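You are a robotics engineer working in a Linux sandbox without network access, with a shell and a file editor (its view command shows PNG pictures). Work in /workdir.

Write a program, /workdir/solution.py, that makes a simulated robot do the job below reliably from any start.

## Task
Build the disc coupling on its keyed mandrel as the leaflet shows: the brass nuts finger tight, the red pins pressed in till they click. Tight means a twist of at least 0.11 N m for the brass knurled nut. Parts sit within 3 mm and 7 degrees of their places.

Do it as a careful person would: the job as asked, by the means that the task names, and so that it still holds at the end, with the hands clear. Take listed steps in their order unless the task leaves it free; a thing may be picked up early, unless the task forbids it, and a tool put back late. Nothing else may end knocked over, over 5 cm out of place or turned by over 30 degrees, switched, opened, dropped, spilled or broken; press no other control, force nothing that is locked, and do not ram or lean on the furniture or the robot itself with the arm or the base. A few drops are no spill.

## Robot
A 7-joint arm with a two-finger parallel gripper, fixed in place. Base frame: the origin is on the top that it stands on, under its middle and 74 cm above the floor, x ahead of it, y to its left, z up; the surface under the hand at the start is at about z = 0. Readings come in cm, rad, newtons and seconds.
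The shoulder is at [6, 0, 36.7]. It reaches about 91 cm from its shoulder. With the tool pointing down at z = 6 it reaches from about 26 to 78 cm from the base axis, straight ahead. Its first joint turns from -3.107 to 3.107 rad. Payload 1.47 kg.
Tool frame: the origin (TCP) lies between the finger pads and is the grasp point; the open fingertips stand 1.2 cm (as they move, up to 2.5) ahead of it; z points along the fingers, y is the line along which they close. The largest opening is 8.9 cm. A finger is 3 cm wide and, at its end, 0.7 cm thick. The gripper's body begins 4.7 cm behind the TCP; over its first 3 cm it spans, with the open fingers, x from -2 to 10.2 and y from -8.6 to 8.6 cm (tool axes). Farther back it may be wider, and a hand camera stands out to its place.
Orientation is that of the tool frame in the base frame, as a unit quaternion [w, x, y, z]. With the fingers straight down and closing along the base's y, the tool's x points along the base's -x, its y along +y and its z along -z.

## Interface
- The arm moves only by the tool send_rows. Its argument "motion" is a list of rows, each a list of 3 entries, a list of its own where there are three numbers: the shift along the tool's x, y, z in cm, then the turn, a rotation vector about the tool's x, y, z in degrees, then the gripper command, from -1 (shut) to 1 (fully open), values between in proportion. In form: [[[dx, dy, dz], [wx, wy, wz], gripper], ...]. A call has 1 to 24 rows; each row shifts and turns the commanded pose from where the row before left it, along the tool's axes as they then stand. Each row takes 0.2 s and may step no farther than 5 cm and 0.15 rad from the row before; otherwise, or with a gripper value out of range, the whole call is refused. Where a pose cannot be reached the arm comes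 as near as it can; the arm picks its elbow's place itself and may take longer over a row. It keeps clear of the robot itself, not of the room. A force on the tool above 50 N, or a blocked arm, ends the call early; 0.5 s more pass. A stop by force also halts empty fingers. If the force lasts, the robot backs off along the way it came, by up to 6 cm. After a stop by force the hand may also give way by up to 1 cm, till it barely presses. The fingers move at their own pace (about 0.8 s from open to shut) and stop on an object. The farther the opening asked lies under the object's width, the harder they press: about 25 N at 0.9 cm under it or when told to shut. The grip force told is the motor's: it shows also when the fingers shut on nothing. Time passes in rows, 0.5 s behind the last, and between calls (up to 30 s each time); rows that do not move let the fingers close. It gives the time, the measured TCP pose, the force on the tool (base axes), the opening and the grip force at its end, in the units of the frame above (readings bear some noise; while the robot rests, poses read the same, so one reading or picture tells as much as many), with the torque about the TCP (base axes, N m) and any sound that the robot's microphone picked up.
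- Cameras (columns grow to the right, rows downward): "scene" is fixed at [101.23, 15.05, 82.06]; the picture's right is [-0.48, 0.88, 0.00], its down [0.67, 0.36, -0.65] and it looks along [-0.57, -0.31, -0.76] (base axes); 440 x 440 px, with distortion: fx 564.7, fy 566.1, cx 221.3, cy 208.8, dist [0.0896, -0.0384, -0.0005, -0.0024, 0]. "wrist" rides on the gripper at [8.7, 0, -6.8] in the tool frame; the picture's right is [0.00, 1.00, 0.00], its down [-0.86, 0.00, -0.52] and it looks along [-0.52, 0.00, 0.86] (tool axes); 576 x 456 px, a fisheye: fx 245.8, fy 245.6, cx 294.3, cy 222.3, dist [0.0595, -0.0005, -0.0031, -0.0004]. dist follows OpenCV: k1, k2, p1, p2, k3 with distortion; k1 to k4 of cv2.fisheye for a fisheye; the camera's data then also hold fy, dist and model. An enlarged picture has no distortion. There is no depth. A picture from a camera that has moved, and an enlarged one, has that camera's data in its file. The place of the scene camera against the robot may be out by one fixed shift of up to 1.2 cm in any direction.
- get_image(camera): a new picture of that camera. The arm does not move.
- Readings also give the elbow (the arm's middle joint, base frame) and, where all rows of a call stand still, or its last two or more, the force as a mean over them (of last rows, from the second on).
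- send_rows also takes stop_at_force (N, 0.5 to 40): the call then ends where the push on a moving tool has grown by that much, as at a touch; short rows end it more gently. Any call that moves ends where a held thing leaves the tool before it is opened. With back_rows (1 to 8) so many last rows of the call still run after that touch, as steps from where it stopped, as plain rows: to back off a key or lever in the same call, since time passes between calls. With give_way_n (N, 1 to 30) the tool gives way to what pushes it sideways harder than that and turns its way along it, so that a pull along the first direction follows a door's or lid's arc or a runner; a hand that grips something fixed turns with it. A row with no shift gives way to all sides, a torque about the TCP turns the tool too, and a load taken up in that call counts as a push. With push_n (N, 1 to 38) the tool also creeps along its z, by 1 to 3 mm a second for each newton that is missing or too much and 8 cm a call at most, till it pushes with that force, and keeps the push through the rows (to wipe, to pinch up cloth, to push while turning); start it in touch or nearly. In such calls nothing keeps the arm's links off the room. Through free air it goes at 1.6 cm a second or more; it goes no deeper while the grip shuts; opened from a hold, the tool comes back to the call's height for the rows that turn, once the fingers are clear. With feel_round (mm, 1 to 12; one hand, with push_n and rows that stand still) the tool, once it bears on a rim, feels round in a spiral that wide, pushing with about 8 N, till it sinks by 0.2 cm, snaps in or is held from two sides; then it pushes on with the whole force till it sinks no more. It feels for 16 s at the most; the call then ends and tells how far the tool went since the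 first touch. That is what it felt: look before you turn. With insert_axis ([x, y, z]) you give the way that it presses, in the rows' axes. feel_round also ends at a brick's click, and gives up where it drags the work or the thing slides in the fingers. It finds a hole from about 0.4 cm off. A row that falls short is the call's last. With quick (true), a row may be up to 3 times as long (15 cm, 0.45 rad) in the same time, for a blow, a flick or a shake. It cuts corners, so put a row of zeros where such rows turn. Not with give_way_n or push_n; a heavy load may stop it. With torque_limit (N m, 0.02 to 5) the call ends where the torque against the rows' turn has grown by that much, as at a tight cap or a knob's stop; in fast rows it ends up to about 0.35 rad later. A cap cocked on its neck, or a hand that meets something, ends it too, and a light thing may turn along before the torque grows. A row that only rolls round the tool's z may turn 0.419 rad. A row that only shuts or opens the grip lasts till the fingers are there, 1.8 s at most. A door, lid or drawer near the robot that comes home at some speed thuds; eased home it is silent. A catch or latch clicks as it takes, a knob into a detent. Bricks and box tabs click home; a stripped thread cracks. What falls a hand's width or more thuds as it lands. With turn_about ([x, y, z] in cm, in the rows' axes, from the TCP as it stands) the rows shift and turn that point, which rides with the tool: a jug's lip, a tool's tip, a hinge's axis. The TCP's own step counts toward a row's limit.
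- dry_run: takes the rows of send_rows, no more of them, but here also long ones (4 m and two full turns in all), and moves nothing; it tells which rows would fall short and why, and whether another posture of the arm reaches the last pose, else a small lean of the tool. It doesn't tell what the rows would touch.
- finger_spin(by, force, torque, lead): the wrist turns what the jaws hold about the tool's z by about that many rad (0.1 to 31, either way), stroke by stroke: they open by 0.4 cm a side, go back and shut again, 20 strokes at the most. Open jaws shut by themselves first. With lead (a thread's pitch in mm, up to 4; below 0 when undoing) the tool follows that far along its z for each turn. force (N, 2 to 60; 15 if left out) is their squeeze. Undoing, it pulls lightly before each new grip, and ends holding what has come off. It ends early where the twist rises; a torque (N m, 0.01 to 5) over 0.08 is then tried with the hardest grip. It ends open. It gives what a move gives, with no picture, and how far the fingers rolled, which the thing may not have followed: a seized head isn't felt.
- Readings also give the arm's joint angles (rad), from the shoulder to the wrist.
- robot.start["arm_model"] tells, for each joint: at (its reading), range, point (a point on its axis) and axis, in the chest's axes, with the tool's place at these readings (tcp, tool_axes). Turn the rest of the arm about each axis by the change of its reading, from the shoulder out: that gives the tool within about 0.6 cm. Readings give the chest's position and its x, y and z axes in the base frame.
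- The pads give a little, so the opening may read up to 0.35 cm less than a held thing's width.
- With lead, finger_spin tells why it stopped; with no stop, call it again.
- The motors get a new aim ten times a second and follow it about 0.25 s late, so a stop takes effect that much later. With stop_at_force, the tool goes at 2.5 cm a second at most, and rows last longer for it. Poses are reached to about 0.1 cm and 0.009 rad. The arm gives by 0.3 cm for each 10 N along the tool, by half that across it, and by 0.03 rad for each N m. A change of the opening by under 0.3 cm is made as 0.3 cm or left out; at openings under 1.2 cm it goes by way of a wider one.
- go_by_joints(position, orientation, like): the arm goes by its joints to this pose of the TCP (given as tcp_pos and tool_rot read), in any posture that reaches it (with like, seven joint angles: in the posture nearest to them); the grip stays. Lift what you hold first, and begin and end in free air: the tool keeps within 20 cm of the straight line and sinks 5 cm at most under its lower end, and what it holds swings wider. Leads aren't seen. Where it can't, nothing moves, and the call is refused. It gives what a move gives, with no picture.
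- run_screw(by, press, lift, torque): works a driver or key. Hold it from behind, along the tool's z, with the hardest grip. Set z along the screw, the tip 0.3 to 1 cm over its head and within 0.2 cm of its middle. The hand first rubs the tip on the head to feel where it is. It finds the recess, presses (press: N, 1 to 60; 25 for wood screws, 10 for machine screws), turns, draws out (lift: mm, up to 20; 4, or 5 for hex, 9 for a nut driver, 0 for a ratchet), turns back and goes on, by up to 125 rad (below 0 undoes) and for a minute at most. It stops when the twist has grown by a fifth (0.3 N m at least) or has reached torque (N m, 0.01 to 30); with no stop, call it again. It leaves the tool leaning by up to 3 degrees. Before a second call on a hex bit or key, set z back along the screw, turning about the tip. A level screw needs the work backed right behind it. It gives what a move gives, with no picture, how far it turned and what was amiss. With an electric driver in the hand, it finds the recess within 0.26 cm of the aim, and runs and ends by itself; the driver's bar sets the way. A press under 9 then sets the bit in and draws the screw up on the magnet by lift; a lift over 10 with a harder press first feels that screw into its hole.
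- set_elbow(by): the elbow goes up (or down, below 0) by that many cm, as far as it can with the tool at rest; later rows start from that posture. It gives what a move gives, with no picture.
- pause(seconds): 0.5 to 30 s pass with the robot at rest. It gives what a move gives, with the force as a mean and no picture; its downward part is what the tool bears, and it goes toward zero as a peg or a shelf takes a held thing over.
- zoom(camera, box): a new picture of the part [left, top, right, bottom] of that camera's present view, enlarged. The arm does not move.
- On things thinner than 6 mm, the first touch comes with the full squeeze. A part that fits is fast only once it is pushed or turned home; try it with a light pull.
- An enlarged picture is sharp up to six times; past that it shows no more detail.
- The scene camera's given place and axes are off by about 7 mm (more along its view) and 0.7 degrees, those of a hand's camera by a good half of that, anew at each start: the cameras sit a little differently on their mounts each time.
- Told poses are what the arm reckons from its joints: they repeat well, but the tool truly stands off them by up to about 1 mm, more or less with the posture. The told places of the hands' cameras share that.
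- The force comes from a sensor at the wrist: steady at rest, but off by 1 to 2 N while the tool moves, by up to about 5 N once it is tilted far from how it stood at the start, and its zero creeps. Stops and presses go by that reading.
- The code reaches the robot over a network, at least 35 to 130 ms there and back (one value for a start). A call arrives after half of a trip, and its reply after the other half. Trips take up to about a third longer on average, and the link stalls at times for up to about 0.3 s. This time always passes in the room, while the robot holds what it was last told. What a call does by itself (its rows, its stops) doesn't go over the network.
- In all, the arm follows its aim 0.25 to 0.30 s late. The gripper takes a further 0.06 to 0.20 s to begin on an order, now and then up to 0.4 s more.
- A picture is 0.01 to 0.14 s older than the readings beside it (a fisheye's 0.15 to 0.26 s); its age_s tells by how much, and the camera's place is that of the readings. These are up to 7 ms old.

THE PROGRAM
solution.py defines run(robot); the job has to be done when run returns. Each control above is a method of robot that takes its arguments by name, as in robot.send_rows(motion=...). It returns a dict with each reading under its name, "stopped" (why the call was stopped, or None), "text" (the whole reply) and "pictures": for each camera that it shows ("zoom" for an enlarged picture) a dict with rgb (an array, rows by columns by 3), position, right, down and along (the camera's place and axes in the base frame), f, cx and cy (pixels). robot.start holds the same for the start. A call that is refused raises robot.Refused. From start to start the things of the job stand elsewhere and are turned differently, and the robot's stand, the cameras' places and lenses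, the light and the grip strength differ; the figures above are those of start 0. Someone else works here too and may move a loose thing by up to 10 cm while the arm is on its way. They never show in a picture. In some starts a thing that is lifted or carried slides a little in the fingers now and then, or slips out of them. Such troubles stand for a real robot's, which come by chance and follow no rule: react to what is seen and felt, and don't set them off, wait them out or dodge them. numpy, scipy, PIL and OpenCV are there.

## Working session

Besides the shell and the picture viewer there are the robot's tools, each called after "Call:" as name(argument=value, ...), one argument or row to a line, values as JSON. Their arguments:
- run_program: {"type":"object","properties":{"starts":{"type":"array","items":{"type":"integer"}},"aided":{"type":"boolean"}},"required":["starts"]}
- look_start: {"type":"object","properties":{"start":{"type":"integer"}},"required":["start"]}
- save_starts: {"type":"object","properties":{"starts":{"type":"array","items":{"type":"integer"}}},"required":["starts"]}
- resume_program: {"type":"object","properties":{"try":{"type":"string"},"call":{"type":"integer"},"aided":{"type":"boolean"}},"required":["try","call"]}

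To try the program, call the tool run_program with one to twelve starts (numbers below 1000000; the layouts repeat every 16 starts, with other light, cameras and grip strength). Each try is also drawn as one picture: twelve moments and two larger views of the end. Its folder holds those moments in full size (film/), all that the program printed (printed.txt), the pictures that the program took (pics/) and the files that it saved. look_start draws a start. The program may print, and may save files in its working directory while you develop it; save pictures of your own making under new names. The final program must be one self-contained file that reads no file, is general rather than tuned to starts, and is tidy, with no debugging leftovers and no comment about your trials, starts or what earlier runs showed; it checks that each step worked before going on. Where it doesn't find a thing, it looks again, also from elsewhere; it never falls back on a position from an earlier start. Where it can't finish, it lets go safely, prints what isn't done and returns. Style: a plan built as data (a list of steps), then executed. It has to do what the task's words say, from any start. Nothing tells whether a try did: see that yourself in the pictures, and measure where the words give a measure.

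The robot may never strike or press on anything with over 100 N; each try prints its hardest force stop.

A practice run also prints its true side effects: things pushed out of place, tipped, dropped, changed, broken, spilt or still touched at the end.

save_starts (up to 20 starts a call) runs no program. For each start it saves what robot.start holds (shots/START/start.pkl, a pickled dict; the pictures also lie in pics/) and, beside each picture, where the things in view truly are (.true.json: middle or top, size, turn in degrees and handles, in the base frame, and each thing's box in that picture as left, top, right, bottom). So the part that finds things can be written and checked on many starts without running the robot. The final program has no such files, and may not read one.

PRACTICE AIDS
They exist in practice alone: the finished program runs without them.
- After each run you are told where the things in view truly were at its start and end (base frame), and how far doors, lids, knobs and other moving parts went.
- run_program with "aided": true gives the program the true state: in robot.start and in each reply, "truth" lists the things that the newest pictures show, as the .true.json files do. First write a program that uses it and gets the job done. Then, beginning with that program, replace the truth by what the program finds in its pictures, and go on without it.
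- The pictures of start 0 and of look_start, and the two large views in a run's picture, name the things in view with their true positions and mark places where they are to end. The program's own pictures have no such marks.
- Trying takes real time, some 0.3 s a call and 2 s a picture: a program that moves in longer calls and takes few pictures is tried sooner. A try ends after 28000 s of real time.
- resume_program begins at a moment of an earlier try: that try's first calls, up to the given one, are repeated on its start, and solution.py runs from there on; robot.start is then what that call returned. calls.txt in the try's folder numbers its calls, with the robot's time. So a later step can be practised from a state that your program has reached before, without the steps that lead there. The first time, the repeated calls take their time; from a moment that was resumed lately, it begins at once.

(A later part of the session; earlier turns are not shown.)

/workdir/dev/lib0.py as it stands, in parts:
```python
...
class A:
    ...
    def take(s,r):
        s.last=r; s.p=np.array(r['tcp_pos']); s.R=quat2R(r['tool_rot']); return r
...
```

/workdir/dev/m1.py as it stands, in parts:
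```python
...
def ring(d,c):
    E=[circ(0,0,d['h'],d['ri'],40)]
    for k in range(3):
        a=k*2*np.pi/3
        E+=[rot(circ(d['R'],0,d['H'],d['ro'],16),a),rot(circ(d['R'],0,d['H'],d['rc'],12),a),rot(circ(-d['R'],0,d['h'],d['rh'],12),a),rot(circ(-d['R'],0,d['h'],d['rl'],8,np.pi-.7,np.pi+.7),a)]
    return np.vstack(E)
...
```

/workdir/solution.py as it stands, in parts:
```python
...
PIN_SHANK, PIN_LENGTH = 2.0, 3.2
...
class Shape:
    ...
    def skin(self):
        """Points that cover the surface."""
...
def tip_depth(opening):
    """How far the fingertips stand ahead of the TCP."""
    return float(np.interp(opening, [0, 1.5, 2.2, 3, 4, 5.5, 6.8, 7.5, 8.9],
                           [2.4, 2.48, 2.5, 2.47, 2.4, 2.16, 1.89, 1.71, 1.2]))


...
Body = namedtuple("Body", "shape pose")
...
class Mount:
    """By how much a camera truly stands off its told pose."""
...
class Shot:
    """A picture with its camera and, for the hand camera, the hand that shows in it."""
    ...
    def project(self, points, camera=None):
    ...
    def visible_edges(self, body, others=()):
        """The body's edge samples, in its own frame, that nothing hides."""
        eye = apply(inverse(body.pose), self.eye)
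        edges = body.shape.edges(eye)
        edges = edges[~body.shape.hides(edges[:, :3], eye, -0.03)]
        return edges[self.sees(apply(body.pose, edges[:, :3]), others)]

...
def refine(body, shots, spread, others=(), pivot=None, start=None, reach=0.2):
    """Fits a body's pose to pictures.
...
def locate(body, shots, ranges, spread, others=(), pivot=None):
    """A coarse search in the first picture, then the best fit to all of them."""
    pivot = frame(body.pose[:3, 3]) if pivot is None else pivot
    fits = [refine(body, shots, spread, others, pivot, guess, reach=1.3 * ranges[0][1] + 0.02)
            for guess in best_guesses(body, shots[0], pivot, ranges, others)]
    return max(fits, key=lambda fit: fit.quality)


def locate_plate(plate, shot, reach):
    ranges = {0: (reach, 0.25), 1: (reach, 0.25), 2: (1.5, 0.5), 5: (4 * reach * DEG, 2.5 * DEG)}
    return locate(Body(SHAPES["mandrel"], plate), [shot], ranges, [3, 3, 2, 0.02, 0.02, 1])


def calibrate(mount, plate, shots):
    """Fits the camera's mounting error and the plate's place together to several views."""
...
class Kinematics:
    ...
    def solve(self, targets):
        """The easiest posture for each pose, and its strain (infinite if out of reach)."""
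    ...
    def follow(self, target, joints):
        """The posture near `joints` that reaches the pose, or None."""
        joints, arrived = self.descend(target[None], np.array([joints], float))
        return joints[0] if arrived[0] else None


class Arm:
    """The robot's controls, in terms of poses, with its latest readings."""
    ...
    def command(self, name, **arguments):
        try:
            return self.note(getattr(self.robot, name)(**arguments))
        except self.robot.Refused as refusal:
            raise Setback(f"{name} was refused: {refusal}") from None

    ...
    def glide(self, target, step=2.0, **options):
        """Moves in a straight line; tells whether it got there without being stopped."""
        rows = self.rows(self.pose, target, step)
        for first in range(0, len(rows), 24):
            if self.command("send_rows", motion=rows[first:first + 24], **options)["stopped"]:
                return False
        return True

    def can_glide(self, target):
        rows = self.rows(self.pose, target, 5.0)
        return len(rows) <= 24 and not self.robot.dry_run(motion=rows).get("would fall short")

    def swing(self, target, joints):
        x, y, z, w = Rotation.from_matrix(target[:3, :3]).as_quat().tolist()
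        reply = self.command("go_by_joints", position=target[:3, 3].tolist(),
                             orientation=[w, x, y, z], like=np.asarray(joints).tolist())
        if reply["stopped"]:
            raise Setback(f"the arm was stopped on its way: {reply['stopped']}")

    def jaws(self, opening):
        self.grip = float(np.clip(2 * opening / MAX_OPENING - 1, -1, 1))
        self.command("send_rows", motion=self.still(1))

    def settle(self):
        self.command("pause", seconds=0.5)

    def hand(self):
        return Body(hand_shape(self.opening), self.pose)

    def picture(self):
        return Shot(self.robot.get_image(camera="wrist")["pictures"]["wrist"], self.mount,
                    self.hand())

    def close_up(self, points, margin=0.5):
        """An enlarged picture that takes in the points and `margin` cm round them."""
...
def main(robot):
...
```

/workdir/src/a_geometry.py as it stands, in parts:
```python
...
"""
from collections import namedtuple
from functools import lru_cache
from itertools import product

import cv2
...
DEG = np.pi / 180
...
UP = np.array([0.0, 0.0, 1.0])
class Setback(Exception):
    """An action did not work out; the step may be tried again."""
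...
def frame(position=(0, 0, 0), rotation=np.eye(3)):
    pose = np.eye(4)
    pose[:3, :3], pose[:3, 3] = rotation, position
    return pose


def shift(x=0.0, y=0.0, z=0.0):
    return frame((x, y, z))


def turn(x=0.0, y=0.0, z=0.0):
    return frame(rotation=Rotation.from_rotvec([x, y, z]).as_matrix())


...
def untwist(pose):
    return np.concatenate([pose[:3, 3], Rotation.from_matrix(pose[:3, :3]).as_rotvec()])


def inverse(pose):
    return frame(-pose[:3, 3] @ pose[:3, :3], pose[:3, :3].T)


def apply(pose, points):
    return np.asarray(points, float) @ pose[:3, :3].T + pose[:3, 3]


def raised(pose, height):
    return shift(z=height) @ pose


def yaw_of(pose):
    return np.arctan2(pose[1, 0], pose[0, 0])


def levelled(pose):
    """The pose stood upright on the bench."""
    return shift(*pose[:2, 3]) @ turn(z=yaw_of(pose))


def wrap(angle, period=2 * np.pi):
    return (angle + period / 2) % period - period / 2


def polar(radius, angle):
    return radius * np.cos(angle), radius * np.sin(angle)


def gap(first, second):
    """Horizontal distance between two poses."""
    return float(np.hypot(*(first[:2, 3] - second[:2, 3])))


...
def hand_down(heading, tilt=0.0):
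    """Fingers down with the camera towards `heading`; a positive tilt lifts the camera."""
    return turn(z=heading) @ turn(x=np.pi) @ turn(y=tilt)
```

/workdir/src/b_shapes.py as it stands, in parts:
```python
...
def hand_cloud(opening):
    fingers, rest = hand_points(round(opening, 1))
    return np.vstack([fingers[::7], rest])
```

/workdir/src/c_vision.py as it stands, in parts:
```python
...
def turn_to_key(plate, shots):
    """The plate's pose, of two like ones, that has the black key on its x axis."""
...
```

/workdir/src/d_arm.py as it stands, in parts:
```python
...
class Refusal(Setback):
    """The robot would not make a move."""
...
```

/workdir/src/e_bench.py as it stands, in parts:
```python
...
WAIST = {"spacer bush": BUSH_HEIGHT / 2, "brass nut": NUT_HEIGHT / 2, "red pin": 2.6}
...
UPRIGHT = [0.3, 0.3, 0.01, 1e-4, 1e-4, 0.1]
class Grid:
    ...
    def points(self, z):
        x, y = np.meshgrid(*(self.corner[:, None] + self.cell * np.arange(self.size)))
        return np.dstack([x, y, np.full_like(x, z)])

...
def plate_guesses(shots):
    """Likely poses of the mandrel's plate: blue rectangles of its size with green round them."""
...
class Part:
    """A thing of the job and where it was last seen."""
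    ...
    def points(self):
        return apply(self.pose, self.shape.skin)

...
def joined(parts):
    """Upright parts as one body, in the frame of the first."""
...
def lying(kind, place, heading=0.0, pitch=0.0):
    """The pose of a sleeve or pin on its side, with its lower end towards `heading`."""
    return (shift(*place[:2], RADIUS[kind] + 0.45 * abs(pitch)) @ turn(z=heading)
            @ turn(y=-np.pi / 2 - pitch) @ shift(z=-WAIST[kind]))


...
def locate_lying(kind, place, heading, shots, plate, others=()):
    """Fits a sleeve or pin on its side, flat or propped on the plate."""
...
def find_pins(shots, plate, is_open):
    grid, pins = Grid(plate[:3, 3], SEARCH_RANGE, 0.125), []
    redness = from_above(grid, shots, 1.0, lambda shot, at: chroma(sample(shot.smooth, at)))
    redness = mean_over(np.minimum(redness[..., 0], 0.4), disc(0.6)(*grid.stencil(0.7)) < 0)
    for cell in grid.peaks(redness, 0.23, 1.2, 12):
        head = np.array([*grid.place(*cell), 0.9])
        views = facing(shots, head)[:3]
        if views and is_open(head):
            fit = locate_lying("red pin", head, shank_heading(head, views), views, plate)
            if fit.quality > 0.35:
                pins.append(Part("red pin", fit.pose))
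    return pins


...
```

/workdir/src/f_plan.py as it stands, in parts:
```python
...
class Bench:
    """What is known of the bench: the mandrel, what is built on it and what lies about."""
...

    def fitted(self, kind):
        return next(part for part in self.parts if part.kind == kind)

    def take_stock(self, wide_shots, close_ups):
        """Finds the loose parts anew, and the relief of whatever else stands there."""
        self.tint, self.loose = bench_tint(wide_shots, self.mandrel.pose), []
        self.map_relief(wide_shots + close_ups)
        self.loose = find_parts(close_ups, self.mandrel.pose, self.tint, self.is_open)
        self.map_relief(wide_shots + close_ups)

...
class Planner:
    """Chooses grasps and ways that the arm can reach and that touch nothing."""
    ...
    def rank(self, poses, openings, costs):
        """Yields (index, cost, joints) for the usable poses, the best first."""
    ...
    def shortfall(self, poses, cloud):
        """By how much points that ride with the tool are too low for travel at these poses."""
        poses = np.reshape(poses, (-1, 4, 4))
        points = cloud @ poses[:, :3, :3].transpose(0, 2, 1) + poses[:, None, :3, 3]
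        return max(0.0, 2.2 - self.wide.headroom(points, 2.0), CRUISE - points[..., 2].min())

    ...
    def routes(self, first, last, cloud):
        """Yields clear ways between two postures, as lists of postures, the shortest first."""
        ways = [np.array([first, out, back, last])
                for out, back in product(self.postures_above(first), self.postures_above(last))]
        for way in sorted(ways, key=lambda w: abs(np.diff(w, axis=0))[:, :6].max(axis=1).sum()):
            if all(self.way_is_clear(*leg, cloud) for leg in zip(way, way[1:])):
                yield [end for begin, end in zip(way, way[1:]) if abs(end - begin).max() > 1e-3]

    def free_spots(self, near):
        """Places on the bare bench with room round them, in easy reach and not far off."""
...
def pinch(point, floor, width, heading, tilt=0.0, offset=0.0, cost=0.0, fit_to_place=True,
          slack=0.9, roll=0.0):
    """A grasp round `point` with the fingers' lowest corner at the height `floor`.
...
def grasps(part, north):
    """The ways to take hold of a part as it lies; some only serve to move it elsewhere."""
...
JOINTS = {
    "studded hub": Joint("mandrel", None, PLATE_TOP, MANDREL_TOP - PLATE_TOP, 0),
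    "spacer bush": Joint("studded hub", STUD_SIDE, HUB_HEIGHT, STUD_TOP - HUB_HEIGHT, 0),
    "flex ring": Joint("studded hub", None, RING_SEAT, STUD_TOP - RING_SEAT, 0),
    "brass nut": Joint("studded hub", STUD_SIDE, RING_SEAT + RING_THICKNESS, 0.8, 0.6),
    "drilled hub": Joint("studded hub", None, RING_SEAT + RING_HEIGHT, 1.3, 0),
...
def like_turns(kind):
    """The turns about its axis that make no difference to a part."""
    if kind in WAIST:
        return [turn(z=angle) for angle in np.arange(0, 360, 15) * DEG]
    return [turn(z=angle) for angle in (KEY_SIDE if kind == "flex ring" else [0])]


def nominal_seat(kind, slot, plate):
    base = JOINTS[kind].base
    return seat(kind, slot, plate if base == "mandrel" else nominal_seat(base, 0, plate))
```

```bash
cd /workdir && sed -i 's/^POISE = .*/POISE = (-0.36, 0.0, 2.42, 0.0, 0.8)/' src/f_plan.py && sed -i 's/if fit.quality > 0.35:/if fit.quality > 0.3:/' src/e_bench.py && cat > src/g_builder.py <<'E'
# ---------------------------------------------------------------- moving and looking

SURVEY_HEIGHT = 32
NEAR_VIEWS = [(-13, 0), (-13, 25), (13, 25), (13, 0), (13, -25), (-13, -25)]
FAR_VIEWS = [(-13, 42), (13, 42), (34, 22), (34, 0), (34, -22), (13, -42), (-13, -42)]


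class Missing(Setback):
    """A part is not where it was thought to be."""


class Scout:
    """Takes the hand about the bench and keeps track of what is where."""

    def __init__(self, robot):
        self.arm, self.bench = Arm(robot), Bench(shift(40))
        self.load = self.held = None

    def planner(self, without=(), extra=()):
        parts = [part for part in self.bench.parts if part is not self.load and part not in without]
        return Planner(self.arm.model, self.bench, [*parts, *extra])

    def riders(self):
        """Points of the hand and of what it holds, in the tool frame."""
        load = [apply(self.held, self.load.shape.skin[::9])] if self.load else []
        return np.vstack([hand_cloud(self.arm.opening), *load])

    def rise(self):
        """Goes straight up till the hand is clear of all things."""
        height = self.planner().shortfall(self.arm.pose, self.riders())
        if height > 0.3:
            self.arm.glide(raised(self.arm.pose, height), step=1.0)

    def travel(self, pose, joints):
        """Goes to the pose, or as far above it as is needed to stay clear of all things."""
        self.rise()
        planner, cloud = self.planner(), self.riders()
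        last = self.arm.model.follow(raised(pose, planner.shortfall(pose, cloud)), joints)
        for skipped in range(4 * (last is not None)):
            route = next(islice(planner.routes(self.arm.joints, last, cloud), 2 * skipped, None), None)
            if route is None:
                break
            with suppress(Refusal):
                for posture in route:
                    self.arm.swing(posture)
                return
        raise Refusal("there is no clear way for the arm")

    def visit(self, poses, costs):
        """Goes to the best of several poses that the arm can get to."""
        joints, strain = self.arm.model.solve(poses)
        for best in np.argsort(strain + costs)[:min(5, np.isfinite(strain).sum())]:
            with suppress(Refusal):
                self.travel(poses[best], joints[best])
                return self.arm.settle()
        raise Refusal("the arm cannot get to its viewpoint")

    def overlook(self, place):
        """Brings the camera high over a place, or as near to that as the arm reaches."""
        shoulder = self.arm.model.shoulder[:2]
        away = place[:2] - shoulder
        bearing, poses, costs = np.arctan2(away[1], away[0]), [], []
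        for reach, aside in product(np.arange(28, 82, 4), np.arange(-120, 121, 60) * DEG):
            pose = hand_down(bearing + aside, 25 * DEG)
            pose[:2, 3] = shoulder + polar(reach, bearing) - (pose @ self.arm.camera)[:2, 3]
            poses.append(raised(pose, SURVEY_HEIGHT))
            costs.append(abs(reach - np.hypot(*away)) / 4 + 0.2 * abs(aside))
        self.visit(poses, costs)

    def plate_candidates(self):
        pictures = self.arm.robot.start["pictures"]
        yield from plate_guesses([Shot(picture, Mount()) for picture in pictures.values()])
        for bearing in np.array([0, -60, -120, 60, 120]) * DEG:
            self.overlook(np.array(polar(55, bearing)))
            yield from plate_guesses([self.arm.picture()])

    def find_mandrel(self):
        for guess in self.plate_candidates():
            self.bench = Bench(guess)
            self.overlook(guess[:3, 3])
            shot = self.arm.close_up(guess[:3, 3], 10)
            fit = max((locate_plate(guess @ turn(z=yaw), shot, 3) for yaw in (0, np.pi / 2)),
                      key=lambda fit: fit.quality)
            if fit.quality > 0.5:
                self.bench = Bench(levelled(fit.pose))
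                return shot
        raise Setback("the mandrel is nowhere to be seen")

    def scan(self, views):
        """Wide and enlarged pictures from over places that are given in the plate's frame."""
        wide_shots, close_ups = [], []
        for place in apply(self.bench.mandrel.pose, [(*view, 0) for view in views]):
            with suppress(Refusal):
                self.overlook(place)
                wide_shots.append(self.arm.picture())
                close_ups.append(self.arm.close_up(place, 20))
        if not wide_shots:
            raise Setback("the bench could not be looked over")
        return wide_shots, close_ups

    def survey(self):
        """Finds the mandrel and the parts, and calibrates the camera on the way."""
        shots = [self.find_mandrel()]
        mandrel, mount = self.bench.mandrel, self.arm.mount
        wide_shots, close_ups = self.scan(NEAR_VIEWS)
        shots += close_ups
        mandrel.pose = calibrate(mount, mandrel.pose, shots).pose
        self.bench.take_stock(wide_shots, close_ups)
        away = mandrel.middle - self.arm.model.shoulder
        for aside in (0, 2.1, -2.1):
            heading = np.arctan2(away[1], away[0]) + aside
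            with suppress(Refusal):
                self.visit([frame(mandrel.middle + 14 * UP) @ hand_down(heading)], [0])
                shots.append(self.arm.close_up(mandrel.points[::50]))
        mandrel.pose = turn_to_key(calibrate(mount, mandrel.pose, shots).pose, shots)

    def look_again(self, needed):
        """Surveys the loose parts anew; farther out too, unless all that are needed show."""
        wide_shots, close_ups = [], []
        for views in (NEAR_VIEWS, FAR_VIEWS):
            for gathered, more in zip((wide_shots, close_ups), self.scan(views)):
                gathered += more
            self.bench.take_stock(wide_shots, close_ups)
            if not needed - Counter(part.kind for part in self.bench.loose):
                return

    def neighbours(self, part):
        return [other.body for other in self.bench.parts
                if other is not part and other is not self.load and gap(other.pose, part.pose) < 12]

    def pinpoint(self, part):
        """Locates a loose part closely from where the hand is."""
        shot, others = self.arm.close_up(part.points[::20], 1.0), self.neighbours(part)
        if part.upright:
            ranges = {0: (0.6, 0.1), 1: (0.6, 0.1), 5: (6 * DEG * (part.kind not in WAIST), 2 * DEG)}
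            fit = locate(part.body, [shot], ranges, UPRIGHT, others)
        else:
            heading = np.arctan2(-part.pose[1, 2], -part.pose[0, 2])
            fit = locate_lying(part.kind, part.middle, heading, [shot], self.bench.mandrel.pose, others)
        trace("pinpoint", part.kind, fit.quality, (fit.pose - part.pose)[:3, 3], shot=shot, body=Body(part.shape, fit.pose))
        if fit.quality < 0.4:
            raise Missing(f"the {part.kind} is not where it was")
        part.pose = fit.pose

    def check_load(self):
        """Measures how the held part sits in the fingers."""
        arm, part = self.arm, self.load
        arm.settle()
        if arm.opening < 0.3:
            self.load = None
            raise Missing(f"the {part.kind} slipped out of the fingers")
        body, pivot = Body(part.shape, arm.pose @ self.held), arm.pose @ shift(z=2)
        shot = arm.close_up(apply(body.pose, part.shape.skin[::20]), 0.6)
        ranges = {0: (0.4, 0.08), 2: (0.6, 0.08)}
        fit = locate(body, [shot], ranges, [0.15, 0.05, 0.08, 0.01, 0.03, 0.05], pivot=pivot)
        trace("held", part.kind, fit.quality, untwist(inverse(pivot) @ fit.pose @ inverse(body.pose) @ pivot), arm.opening, shot=shot, body=Body(part.shape, fit.pose))
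        if fit.quality < 0.4:
            raise Setback(f"the {part.kind} sits askew in the fingers")
        self.held = inverse(arm.pose) @ fit.pose

    def sight(self, parts):
        """An enlarged picture of parts of the stack, past what the hand holds."""
        shot = self.arm.close_up(np.vstack([part.points[::40] for part in parts]), 0.3)
        if self.load:
            shot.blockers.append(Body(self.load.shape, self.arm.pose @ self.held))
        return shot

    def fit_stack(self, parts, shots):
        """Where the first of some built parts seems to be, as the arm stands now."""
        body, plate = joined(parts), self.bench.mandrel.pose
        others = [self.bench.mandrel.body] * (self.bench.mandrel not in parts)
        fit = refine(body, shots, [0.15, 0.15, 0.07, 0.003, 0.003, 0.03], others, reach=0.25)
        trace("stack", parts[0].kind, fit.quality, untwist(inverse(body.pose) @ fit.pose), shot=shots[-1], body=Body(body.shape, fit.pose))
        if fit.quality < 0.35:
            raise Setback(f"the {parts[0].kind} is not seen in its place")
        if others:
            swivel = plate @ turn(z=yaw_of(fit.pose) - yaw_of(body.pose)) @ inverse(plate)
            for part in parts:
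                part.pose = swivel @ part.pose
        return fit.pose


# ---------------------------------------------------------------- handling parts

TIGHTENING_TORQUE, PRESS_FORCE = 0.16, 36
FEELERS = [(0, 0), (0, 0), *(polar(radius, k * np.pi / 3 + radius * 5)
                            for radius in (0.15, 0.3) for k in range(6))]


class Builder(Scout):
    """Picks parts up and fits them."""

    def __init__(self, robot):
        super().__init__(robot)
        self.failed = []

    def options(self, part, planner, to_place=False):
        """Yields (cost, index, grasp, joints) for the usable grasps of a part, the best first."""
        holds = grasps(part, yaw_of(self.bench.mandrel.pose))
        costs = [np.inf if to_place and not hold.fit_to_place else hold.cost
                 + 4 * sum(abs(hold.pose - pose)[:3].max() < 0.4 for pose in self.failed)
                 for hold in holds]
        for index, cost, joints in planner.rank(
                [hold.pose for hold in holds], [(hold.width, hold.opening) for hold in holds], costs):
            yield cost, index, holds[index], joints

    def deliveries(self, kind, slot, held, width, planner):
        """Yields (cost, turn, joints) for the ways to bring a held part to its seat."""
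        place, turns = raised(self.bench.seat(kind, slot), JOINTS[kind].release), like_turns(kind)
        for index, cost, joints in planner.rank(
                [place @ like @ inverse(held) for like in turns],
                [(width, width + 0.6)] * len(turns), [0] * len(turns)):
            yield cost, turns[index], joints

    def best_hold(self, part, slot):
        """The best grasp that also serves to fit the part, as (cost, part, index, joints)."""
        planner, found = self.planner([part]), []
        for cost, index, hold, joints in islice(self.options(part, planner, True), 12):
            if found and cost > found[0][0] - 0.3:
                break
            held = inverse(hold.pose) @ part.pose
            for extra, _, _ in islice(self.deliveries(part.kind, slot, held, hold.width, planner), 1):
                found = sorted([*found, (cost + extra, part, index, joints)], key=lambda f: f[0])
        return found[:1]

    def descend(self, target, force=4):
        """Goes down to the pose in shortening stages; tells whether nothing stopped the hand."""
        return all(self.arm.glide(raised(target, height), step=0.5, stop_at_force=force)
                   for height in (0.8, 0.35, 0) if self.arm.pose[2, 3] > target[2, 3] + height + 0.1)

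    def pick(self, part, index, joints):
        arm, north = self.arm, yaw_of(self.bench.mandrel.pose)
        hold = grasps(part, north)[index]
        self.failed.append(hold.pose)
        self.rise()
        arm.jaws(hold.opening)
        self.travel(hold.pose, joints)
        arm.settle()
        self.pinpoint(part)
        hold = grasps(part, north)[index]
        if not arm.can_glide(hold.pose):
            raise Refusal(f"the {part.kind} is out of reach that way")
        if not self.descend(hold.pose) and arm.pose[2, 3] > hold.pose[2, 3] + 0.2:
            raise Missing(f"the hand met something over the {part.kind}")
        trace("at grasp", untwist(inverse(hold.pose) @ arm.pose), arm.force)
        arm.jaws(0)
        trace("shut", arm.opening, hold.width, arm.force)
        if not -0.5 < arm.opening - hold.width < 0.2:
            arm.jaws(hold.opening)
            raise Missing(f"the fingers did not close on the {part.kind}")
        self.failed.pop()
        self.bench.loose.remove(part)
        self.load, self.held = part, inverse(arm.pose) @ part.pose
        self.held[1, 3] = (inverse(hold.pose) @ part.pose)[1, 3]
        self.hold, self.lifted_from = hold, arm.pose
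        arm.glide(raised(arm.pose, 1.0), step=0.3)
        self.rise()

    def let_go(self):
        """Opens the fingers a little and returns the part, posed as it was left."""
        part, self.load = self.load, None
        part.pose = self.arm.pose @ self.held
        self.arm.jaws(self.hold.width + 0.6)
        return part

    def parking(self, planner):
        """Yields (pose, joints) to set the held part down at, such that it is easy to take."""
        part, width = self.load, self.hold.width
        tool = turn(z=0) @ frame((0, 0, self.lifted_from[2, 3]), self.lifted_from[:3, :3])
        tool = shift(*-apply(tool @ self.held, (0, 0, WAIST.get(part.kind, 0)))[:2]) @ tool
        moves = [shift(*spot) @ turn(z=angle) for spot in planner.free_spots(self.arm.pose[:3, 3])
                 for angle in np.arange(0, 360, 30) * DEG]
        if part.kind == "red pin" and not part.upright:
            axis = -(tool @ self.held)[:2, 2]
            again = pinch((0, 0, 0.7), 0.15, 1.4, np.arctan2(axis[1], axis[0]), 55 * DEG, -1.1).pose
            costs = np.full(len(moves), np.inf)
            for index, cost, _ in islice(planner.rank([move @ again for move in moves],
                                                      [(1.4, 2.3)] * len(moves),
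                                                      np.arange(len(moves)) / 60), 30):
                costs[index] = cost
        else:
            costs = np.arange(len(moves)) / 60
        for index, _, joints in planner.rank([move @ raised(tool, 0.05) for move in moves],
                                             [(width, width + 0.6)] * len(moves), costs):
            yield moves[index] @ tool, joints

    def set_down(self):
        """Stands or lays the held part on a free spot of the bench."""
        for pose, joints in islice(self.parking(self.planner()), 4):
            with suppress(Refusal):
                self.travel(pose, joints)
                self.descend(pose, force=3)
                part = self.let_go()
                if not part.upright:
                    heading = np.arctan2(-part.pose[1, 2], -part.pose[0, 2])
                    part.pose = lying(part.kind, part.middle, heading)
                else:
                    part.pose = levelled(part.pose)
                self.bench.loose.append(part)
                return self.rise()
        raise Setback(f"there is no free spot for the {self.load.kind}")

    def relocate(self, part):
        """Moves a part to where it is easier to take; tells whether it has any grasp."""
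        for _, index, _, joints in islice(self.options(part, self.planner([part])), 1):
            self.pick(part, index, joints)
            self.set_down()
            return True
        return False

    def make_room(self):
        """Moves away the parts that could not be reached once the stack stands."""
        stack = [Part(kind, nominal_seat(kind, slot, self.bench.mandrel.pose))
                 for kind, slot in FITTINGS]
        for part in sorted(self.bench.loose, key=lambda part: -gap(part.pose, stack[0].pose)):
            if part.kind in WAIST and gap(part.pose, stack[0].pose) < 13:
                others = [other for other in self.bench.loose if other.kind in JOINTS]
                cost = next(self.options(part, self.planner(others, stack)), [np.inf])[0]
                if cost > 4:
                    self.relocate(part)

    def fetch(self, kind, slot):
        """Picks up a part of the kind so that it can be fitted, moving it first if need be."""
        for _ in range(4):
            parts = [part for part in self.bench.loose if part.kind == kind]
            if not parts:
                raise Missing(f"no {kind} is to be seen")
            holds = [hold for part in parts for hold in self.best_hold(part, slot)]
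            if holds and min(hold[0] for hold in holds) < 6:
                return self.pick(*min(holds, key=lambda hold: hold[0])[1:])
            movable = sorted((part for part in self.bench.loose if part.kind in JOINTS),
                             key=lambda part: (part.kind != kind, gap(part.pose, parts[0].pose)))
            if not any(self.relocate(part) for part in movable[:4]):
                break
        raise Missing(f"no {kind} can be taken hold of")

    def aim(self, kind, slot):
        """Brings the held part over its seat; returns the pose that it is to take there."""
        arm, joint = self.arm, JOINTS[kind]
        guides = self.bench.guides(kind)
        options = self.deliveries(kind, slot, self.held, self.hold.width, self.planner())
        for _, like, joints in islice(options, 4):
            with suppress(Refusal):
                goal = self.bench.seat(kind, slot) @ like
                self.travel(goal @ inverse(self.held), joints)
                break
        else:
            raise Setback(f"the {kind} cannot be brought to its place")
        self.check_load()
        shots = [self.sight(guides)]
        goal = self.bench.seat(kind, slot, self.fit_stack(guides, shots)) @ like
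        if not self.descend(raised(goal, joint.entry + 0.8) @ inverse(self.held)):
            raise Setback(f"the {kind} met something on its way down")
        arm.settle()
        shots.append(self.sight(guides))
        return self.bench.seat(kind, slot, self.fit_stack(guides, shots)) @ like

    def insert(self, kind, slot):
        """Lowers the held part along its guide, feeling round if it catches on the top."""
        arm, joint = self.arm, JOINTS[kind]
        goal = self.aim(kind, slot)
        for offset in FEELERS:
            seated = shift(*offset) @ goal @ inverse(self.held)
            arm.glide(raised(seated, joint.entry + 0.6), step=0.3)
            arm.glide(raised(seated, joint.entry + 0.25), step=0.3)
            trace("poised", (arm.pose - seated)[:3, 3], arm.force)
            arm.glide(raised(seated, max(joint.entry - 0.9, joint.release - 0.15)), step=0.12, stop_at_force=6)
            trace("entered", (arm.pose - seated)[:3, 3], arm.force, arm.reply["stopped"])
            if not arm.reply["stopped"] and joint.entry - 0.9 > joint.release - 0.15:
                arm.glide(raised(seated, joint.release - 0.15), step=0.25, stop_at_force=8)
                trace("lowered", (arm.pose - seated)[:3, 3], arm.force, arm.reply["stopped"])
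            if arm.pose[2, 3] - seated[2, 3] < joint.release + 0.25:
                return
            arm.glide(raised(arm.pose, joint.entry + 0.9 + seated[2, 3] - arm.pose[2, 3]), step=0.4)
            self.check_load()
        raise Setback(f"the {kind} does not go on")

    def confirm(self, part):
        """Checks in a picture that a part sits on its seat."""
        self.rise()
        self.arm.settle()
        shot = self.arm.close_up(part.points[::20], 0.8)
        fit = refine(part.body, [shot], [0.06, 0.06, 0.3, 0.01, 0.01, 0.04], self.neighbours(part), reach=0.25)
        trace("confirm", part.kind, fit.quality, untwist(inverse(part.pose) @ fit.pose), shot=shot, body=Body(part.shape, fit.pose))

    def place(self, kind, slot):
        """Puts a part on the stack."""
        self.fetch(kind, slot)
        self.insert(kind, slot)
        part = self.let_go()
        part.pose = self.bench.seat(kind, slot)
        self.bench.built.append(part)
        self.confirm(part)

    def screw_on(self, kind, slot):
        self.fetch(kind, slot)
        self.insert(kind, slot)
        for _ in range(3):
            reply = self.arm.command("finger_spin", by=31, force=15, torque=TIGHTENING_TORQUE, lead=1.0)
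            trace("spin", reply["text"])
            if reply["stopped"]:
                break
        part = self.let_go()
        part.pose = self.bench.seat(kind, slot)
        self.bench.built.append(part)
        self.confirm(part)

    def press_in(self, kind, slot):
        arm = self.arm
        self.place(kind, slot)
        pin = self.bench.built[-1]
        arm.jaws(0)
        top = frame(apply(pin.pose, (0, 0, PIN_LENGTH)))
        poses = [top @ hand_down(angle) @ shift(z=-tip_depth(0))
                 for angle in yaw_of(pin.pose) + JOINTS[kind].angles[slot] + np.array([0.5, -0.5]) * np.pi]
        index, _, joints = next(self.planner([pin]).rank(poses, [(0,)] * 2, [0, 0]))
        self.travel(poses[index], joints)
        self.descend(raised(poses[index], 1.4))
        for force in (4, PRESS_FORCE):
            arm.glide(raised(poses[index], -1.3), step=0.1, stop_at_force=force)
            trace("press", (arm.pose - poses[index])[:3, 3], arm.reply["text"])
        arm.glide(raised(poses[index], 1.5))
        self.confirm(pin)


# ---------------------------------------------------------------- the plan

FITTINGS = [(kind, slot) for kind, joint in JOINTS.items() for slot in range(len(joint.angles or [0]))]
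ACTIONS = {"brass nut": Builder.screw_on, "red pin": Builder.press_in}
Step = namedtuple("Step", "name action arguments")
PLAN = [Step("survey the bench", Builder.survey, ()),
        Step("make room round the mandrel", Builder.make_room, ()),
        *(Step(f"fit {kind} {slot + 1}", ACTIONS.get(kind, Builder.place), (kind, slot))
          for kind, slot in FITTINGS)]


def attempt(builder, step):
    for _ in range(3):
        try:
            step.action(builder, *step.arguments)
            return True
        except Setback as setback:
            print(f"{step.name}: {setback}")
            if builder.load:
                builder.set_down()
            if isinstance(setback, Missing):
                builder.look_again(Counter(kind for kind, _ in FITTINGS[len(builder.bench.built):]))
    return False


def run(robot):
    builder = Builder(robot)
    for index, step in enumerate(PLAN):
        trace("STEP", step.name, builder=builder)
        if not attempt(builder, step):
            print("Not done:", ", ".join(step.name for step in PLAN[index:]))
            break
    builder.rise()
E
python - <<'E'
p='/workdir/src/f_plan.py'; s=open(p).read()
s=s.replace('''    def fitted(self, kind):
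        return next(part for part in self.parts if part.kind == kind)
''','''    def guides(self, kind):
        """The built parts by which a part of this kind is aimed, its base first."""
        stack = [self.mandrel, *self.built]
        return stack[[part.kind for part in stack].index(JOINTS[kind].base):]

    def seat(self, kind, slot, base=None):
        """Where a part belongs, given where its base is seen.

        The drilled hub shares the play of the key between the mandrel and the ring.
        """
        base = self.guides(kind)[0].pose if base is None else base
        play = wrap(yaw_of(base) - yaw_of(self.mandrel.pose)) * (kind == "drilled hub")
        return seat(kind, slot, base) @ turn(z=-0.3 * play)
''')
open(p,'w').write(s)
p='/workdir/src/a_geometry.py'; s=open(p).read()
s=s.replace('''from collections import namedtuple
from functools import lru_cache
from itertools import product
''','''from collections import Counter, namedtuple
from contextlib import suppress
from functools import lru_cache
from itertools import islice, product
''')
open(p,'w').write(s)
E
cat > dev/harness.py <<'E'


# ---- development harness (not part of the final program)
import pickle as _pickle, time as _time, traceback as _traceback, os as _os
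_STATE = {"robot": None, "n": 0}


def trace(*items, shot=None, body=None, builder=None):
    calls = len(_STATE["robot"].log) - 1
    def show(v):
        if isinstance(v, np.ndarray):
            return "[" + " ".join(f"{x:.3f}" if len(v) == 6 and k > 2 else f"{x:.2f}" for k, x in enumerate(v)) + "]"
        return f"{v:.2f}" if isinstance(v, float) else str(v).replace("\n", " | ")
    _STATE["lines"].append(f"{calls} " + " ".join(map(show, items)))
    open("trace.txt", "a").write(_STATE["lines"][-1] + "\n")
    if shot is not None:
        im = (shot.rgb * 255).astype(np.uint8).copy()
        for p in shot.project(apply(body.pose, shot.visible_edges(body)[:, :3])):
            cv2.circle(im, (int(p[0] * 16), int(p[1] * 16)), 16, (255, 0, 255), -1, cv2.LINE_AA, 4)
        cv2.imwrite(f"fit_{calls:04d}_{items[0]}.jpg", im[..., ::-1])
    if builder is not None:
        b = builder.bench
        _pickle.dump(dict(mount=builder.arm.mount.error, plate=b.mandrel.pose, corner=b.grid.corner, tint=b.tint, relief=b.relief.astype(np.float16), open=b.open,
                          built=[(p.kind, p.pose) for p in b.built], loose=[(p.kind, p.pose) for p in b.loose], grip=builder.arm.grip, step=items[1]),
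                     open(f"state_{calls:04d}.pkl", "wb"))


class _Logged:
    def __init__(self, robot):
        self._robot, self.start, self.Refused, self.log = robot, robot.start, robot.Refused, []
        self.log.append(("start", {}, robot.start))

    def __getattr__(self, name):
        def call(**arguments):
            try:
                reply = getattr(self._robot, name)(**arguments)
            except self._robot.Refused as refusal:
                self.log.append((name, arguments, {"refused": str(refusal)}))
                trace("REFUSED", name, refusal)
                raise
            self.log.append((name, arguments, reply))
            if "sound" in reply.get("text", "") or "microphone" in reply.get("text", ""):
                trace("SOUND", [l for l in reply["text"].split("\n") if "sound" in l or "microphone" in l])
            return reply
        return call


def _harness(main):
    def run(robot):
        logged = _Logged(robot)
        _STATE.update(robot=logged, lines=[])
        began = _time.process_time()
        try:
            main(logged)
        except Exception:
            print(_traceback.format_exc()[-1500:])
        print("cpu", round(_time.process_time() - began, 1), "calls", len(logged.log))
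        _pickle.dump(logged.log, open("log.pkl", "wb"))
    return run


run = _harness(run)
E
cat > dev/mk.sh <<'E'
#!/bin/sh
cd /workdir && cat src/[a-z]_*.py dev/harness.py $1 > solution.py && python -c "import solution" && rm -rf __pycache__
E
chmod +x dev/mk.sh && dev/mk.sh
```

```text
(no output)
```

Call:
run_program(
  starts=[9],
  aided=true,
)

```text
start 9: the program ran to its end; ended at 1167 s after 525 calls; force stops 0; side effects: none; picture: runs/011_start9/film.png
truly, at the start (base frame, cm): studded hub middle [65.4, -7.9, 2.5], turned 74.0 degrees; bushed flex ring middle [45.3, -27.9, 0.7], turned -145.0 degrees; drilled hub middle [33.4, 1.0, 1.4], turned 134.0 degrees; spacer bush middle [33.0, 10.0, 0.5], turned 42.0 degrees; spacer bush middle [40.3, 6.5, 0.5], turned 95.0 degrees; spacer bush middle [25.4, -6.2, 0.5], turned -31.0 degrees; brass knurled nut middle [38.6, -21.6, 0.8], turned -152.0 degrees; red drive pin middle [32.4, -17.4, 0.7], turned 81.0 degrees; brass knurled nut middle [56.5, -46.0, 0.8], turned -6.0 degrees; red drive pin middle [47.4, -7.1, 0.7], turned -105.0 degrees; brass knurled nut middle [53.5, -6.3, 0.8], turned 122.0 degrees; red drive pin middle [21.0, 15.9, 0.7], turned -118.0 degrees; leaflet middle [17.0, -40.3, 13.3], turned 139.0 degrees; nut block middle [55.7, -31.3, 0.5], turned 135.0 degrees; cylinder barrel middle [63.1, -38.7, 3.2], turned 135.0 degrees
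truly, at the end (base frame, cm): studded hub middle [39.7, -13.2, 3.5], turned 132.0 degrees; bushed flex ring middle [40.5, -12.6, 5.4], turned -108.0 degrees; drilled hub middle [41.1, -11.9, 7.5], turned 132.0 degrees; brass knurled nut middle [39.6, -8.8, 5.9], turned -125.0 degrees; red drive pin middle [36.8, -11.4, 6.6], turned 130.0 degrees; brass knurled nut middle [44.0, -13.7, 5.9], turned 50.0 degrees; red drive pin middle [43.3, -10.0, 6.6], turned -3.0 degrees; brass knurled nut middle [37.6, -15.1, 5.9], turned 152.0 degrees; red drive pin middle [41.3, -16.3, 6.6], turned -62.0 degrees; nut block middle [55.7, -31.3, 0.5], turned 135.0 degrees; pin block middle [21.7, 2.6, 1.2], turned 135.0 degrees; cylinder barrel middle [63.1, -38.7, 3.2], turned 135.0 degrees; leaflet middle [17.0, -40.3, 13.3], turned 139.0 degrees; front cap middle [71.7, -42.2, 1.6], turned 123.0 degrees; blue wiper ring middle [65.2, -49.3, 0.5], turned -45.0 degrees
truly, parts that move: teal mailer left inner wall turns from 90 (shut) to 0 (open) degrees: 0 at the start, 0 to 0 on the way, 0 at the end; teal mailer left wall top turns from 90 (shut) to 0 (open) degrees: 0 at the start, 0 to 0 on the way, 0 at the end
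fit spacer bush 1: the fingers did not close on the spacer bush
cpu 67.6 calls 526
```

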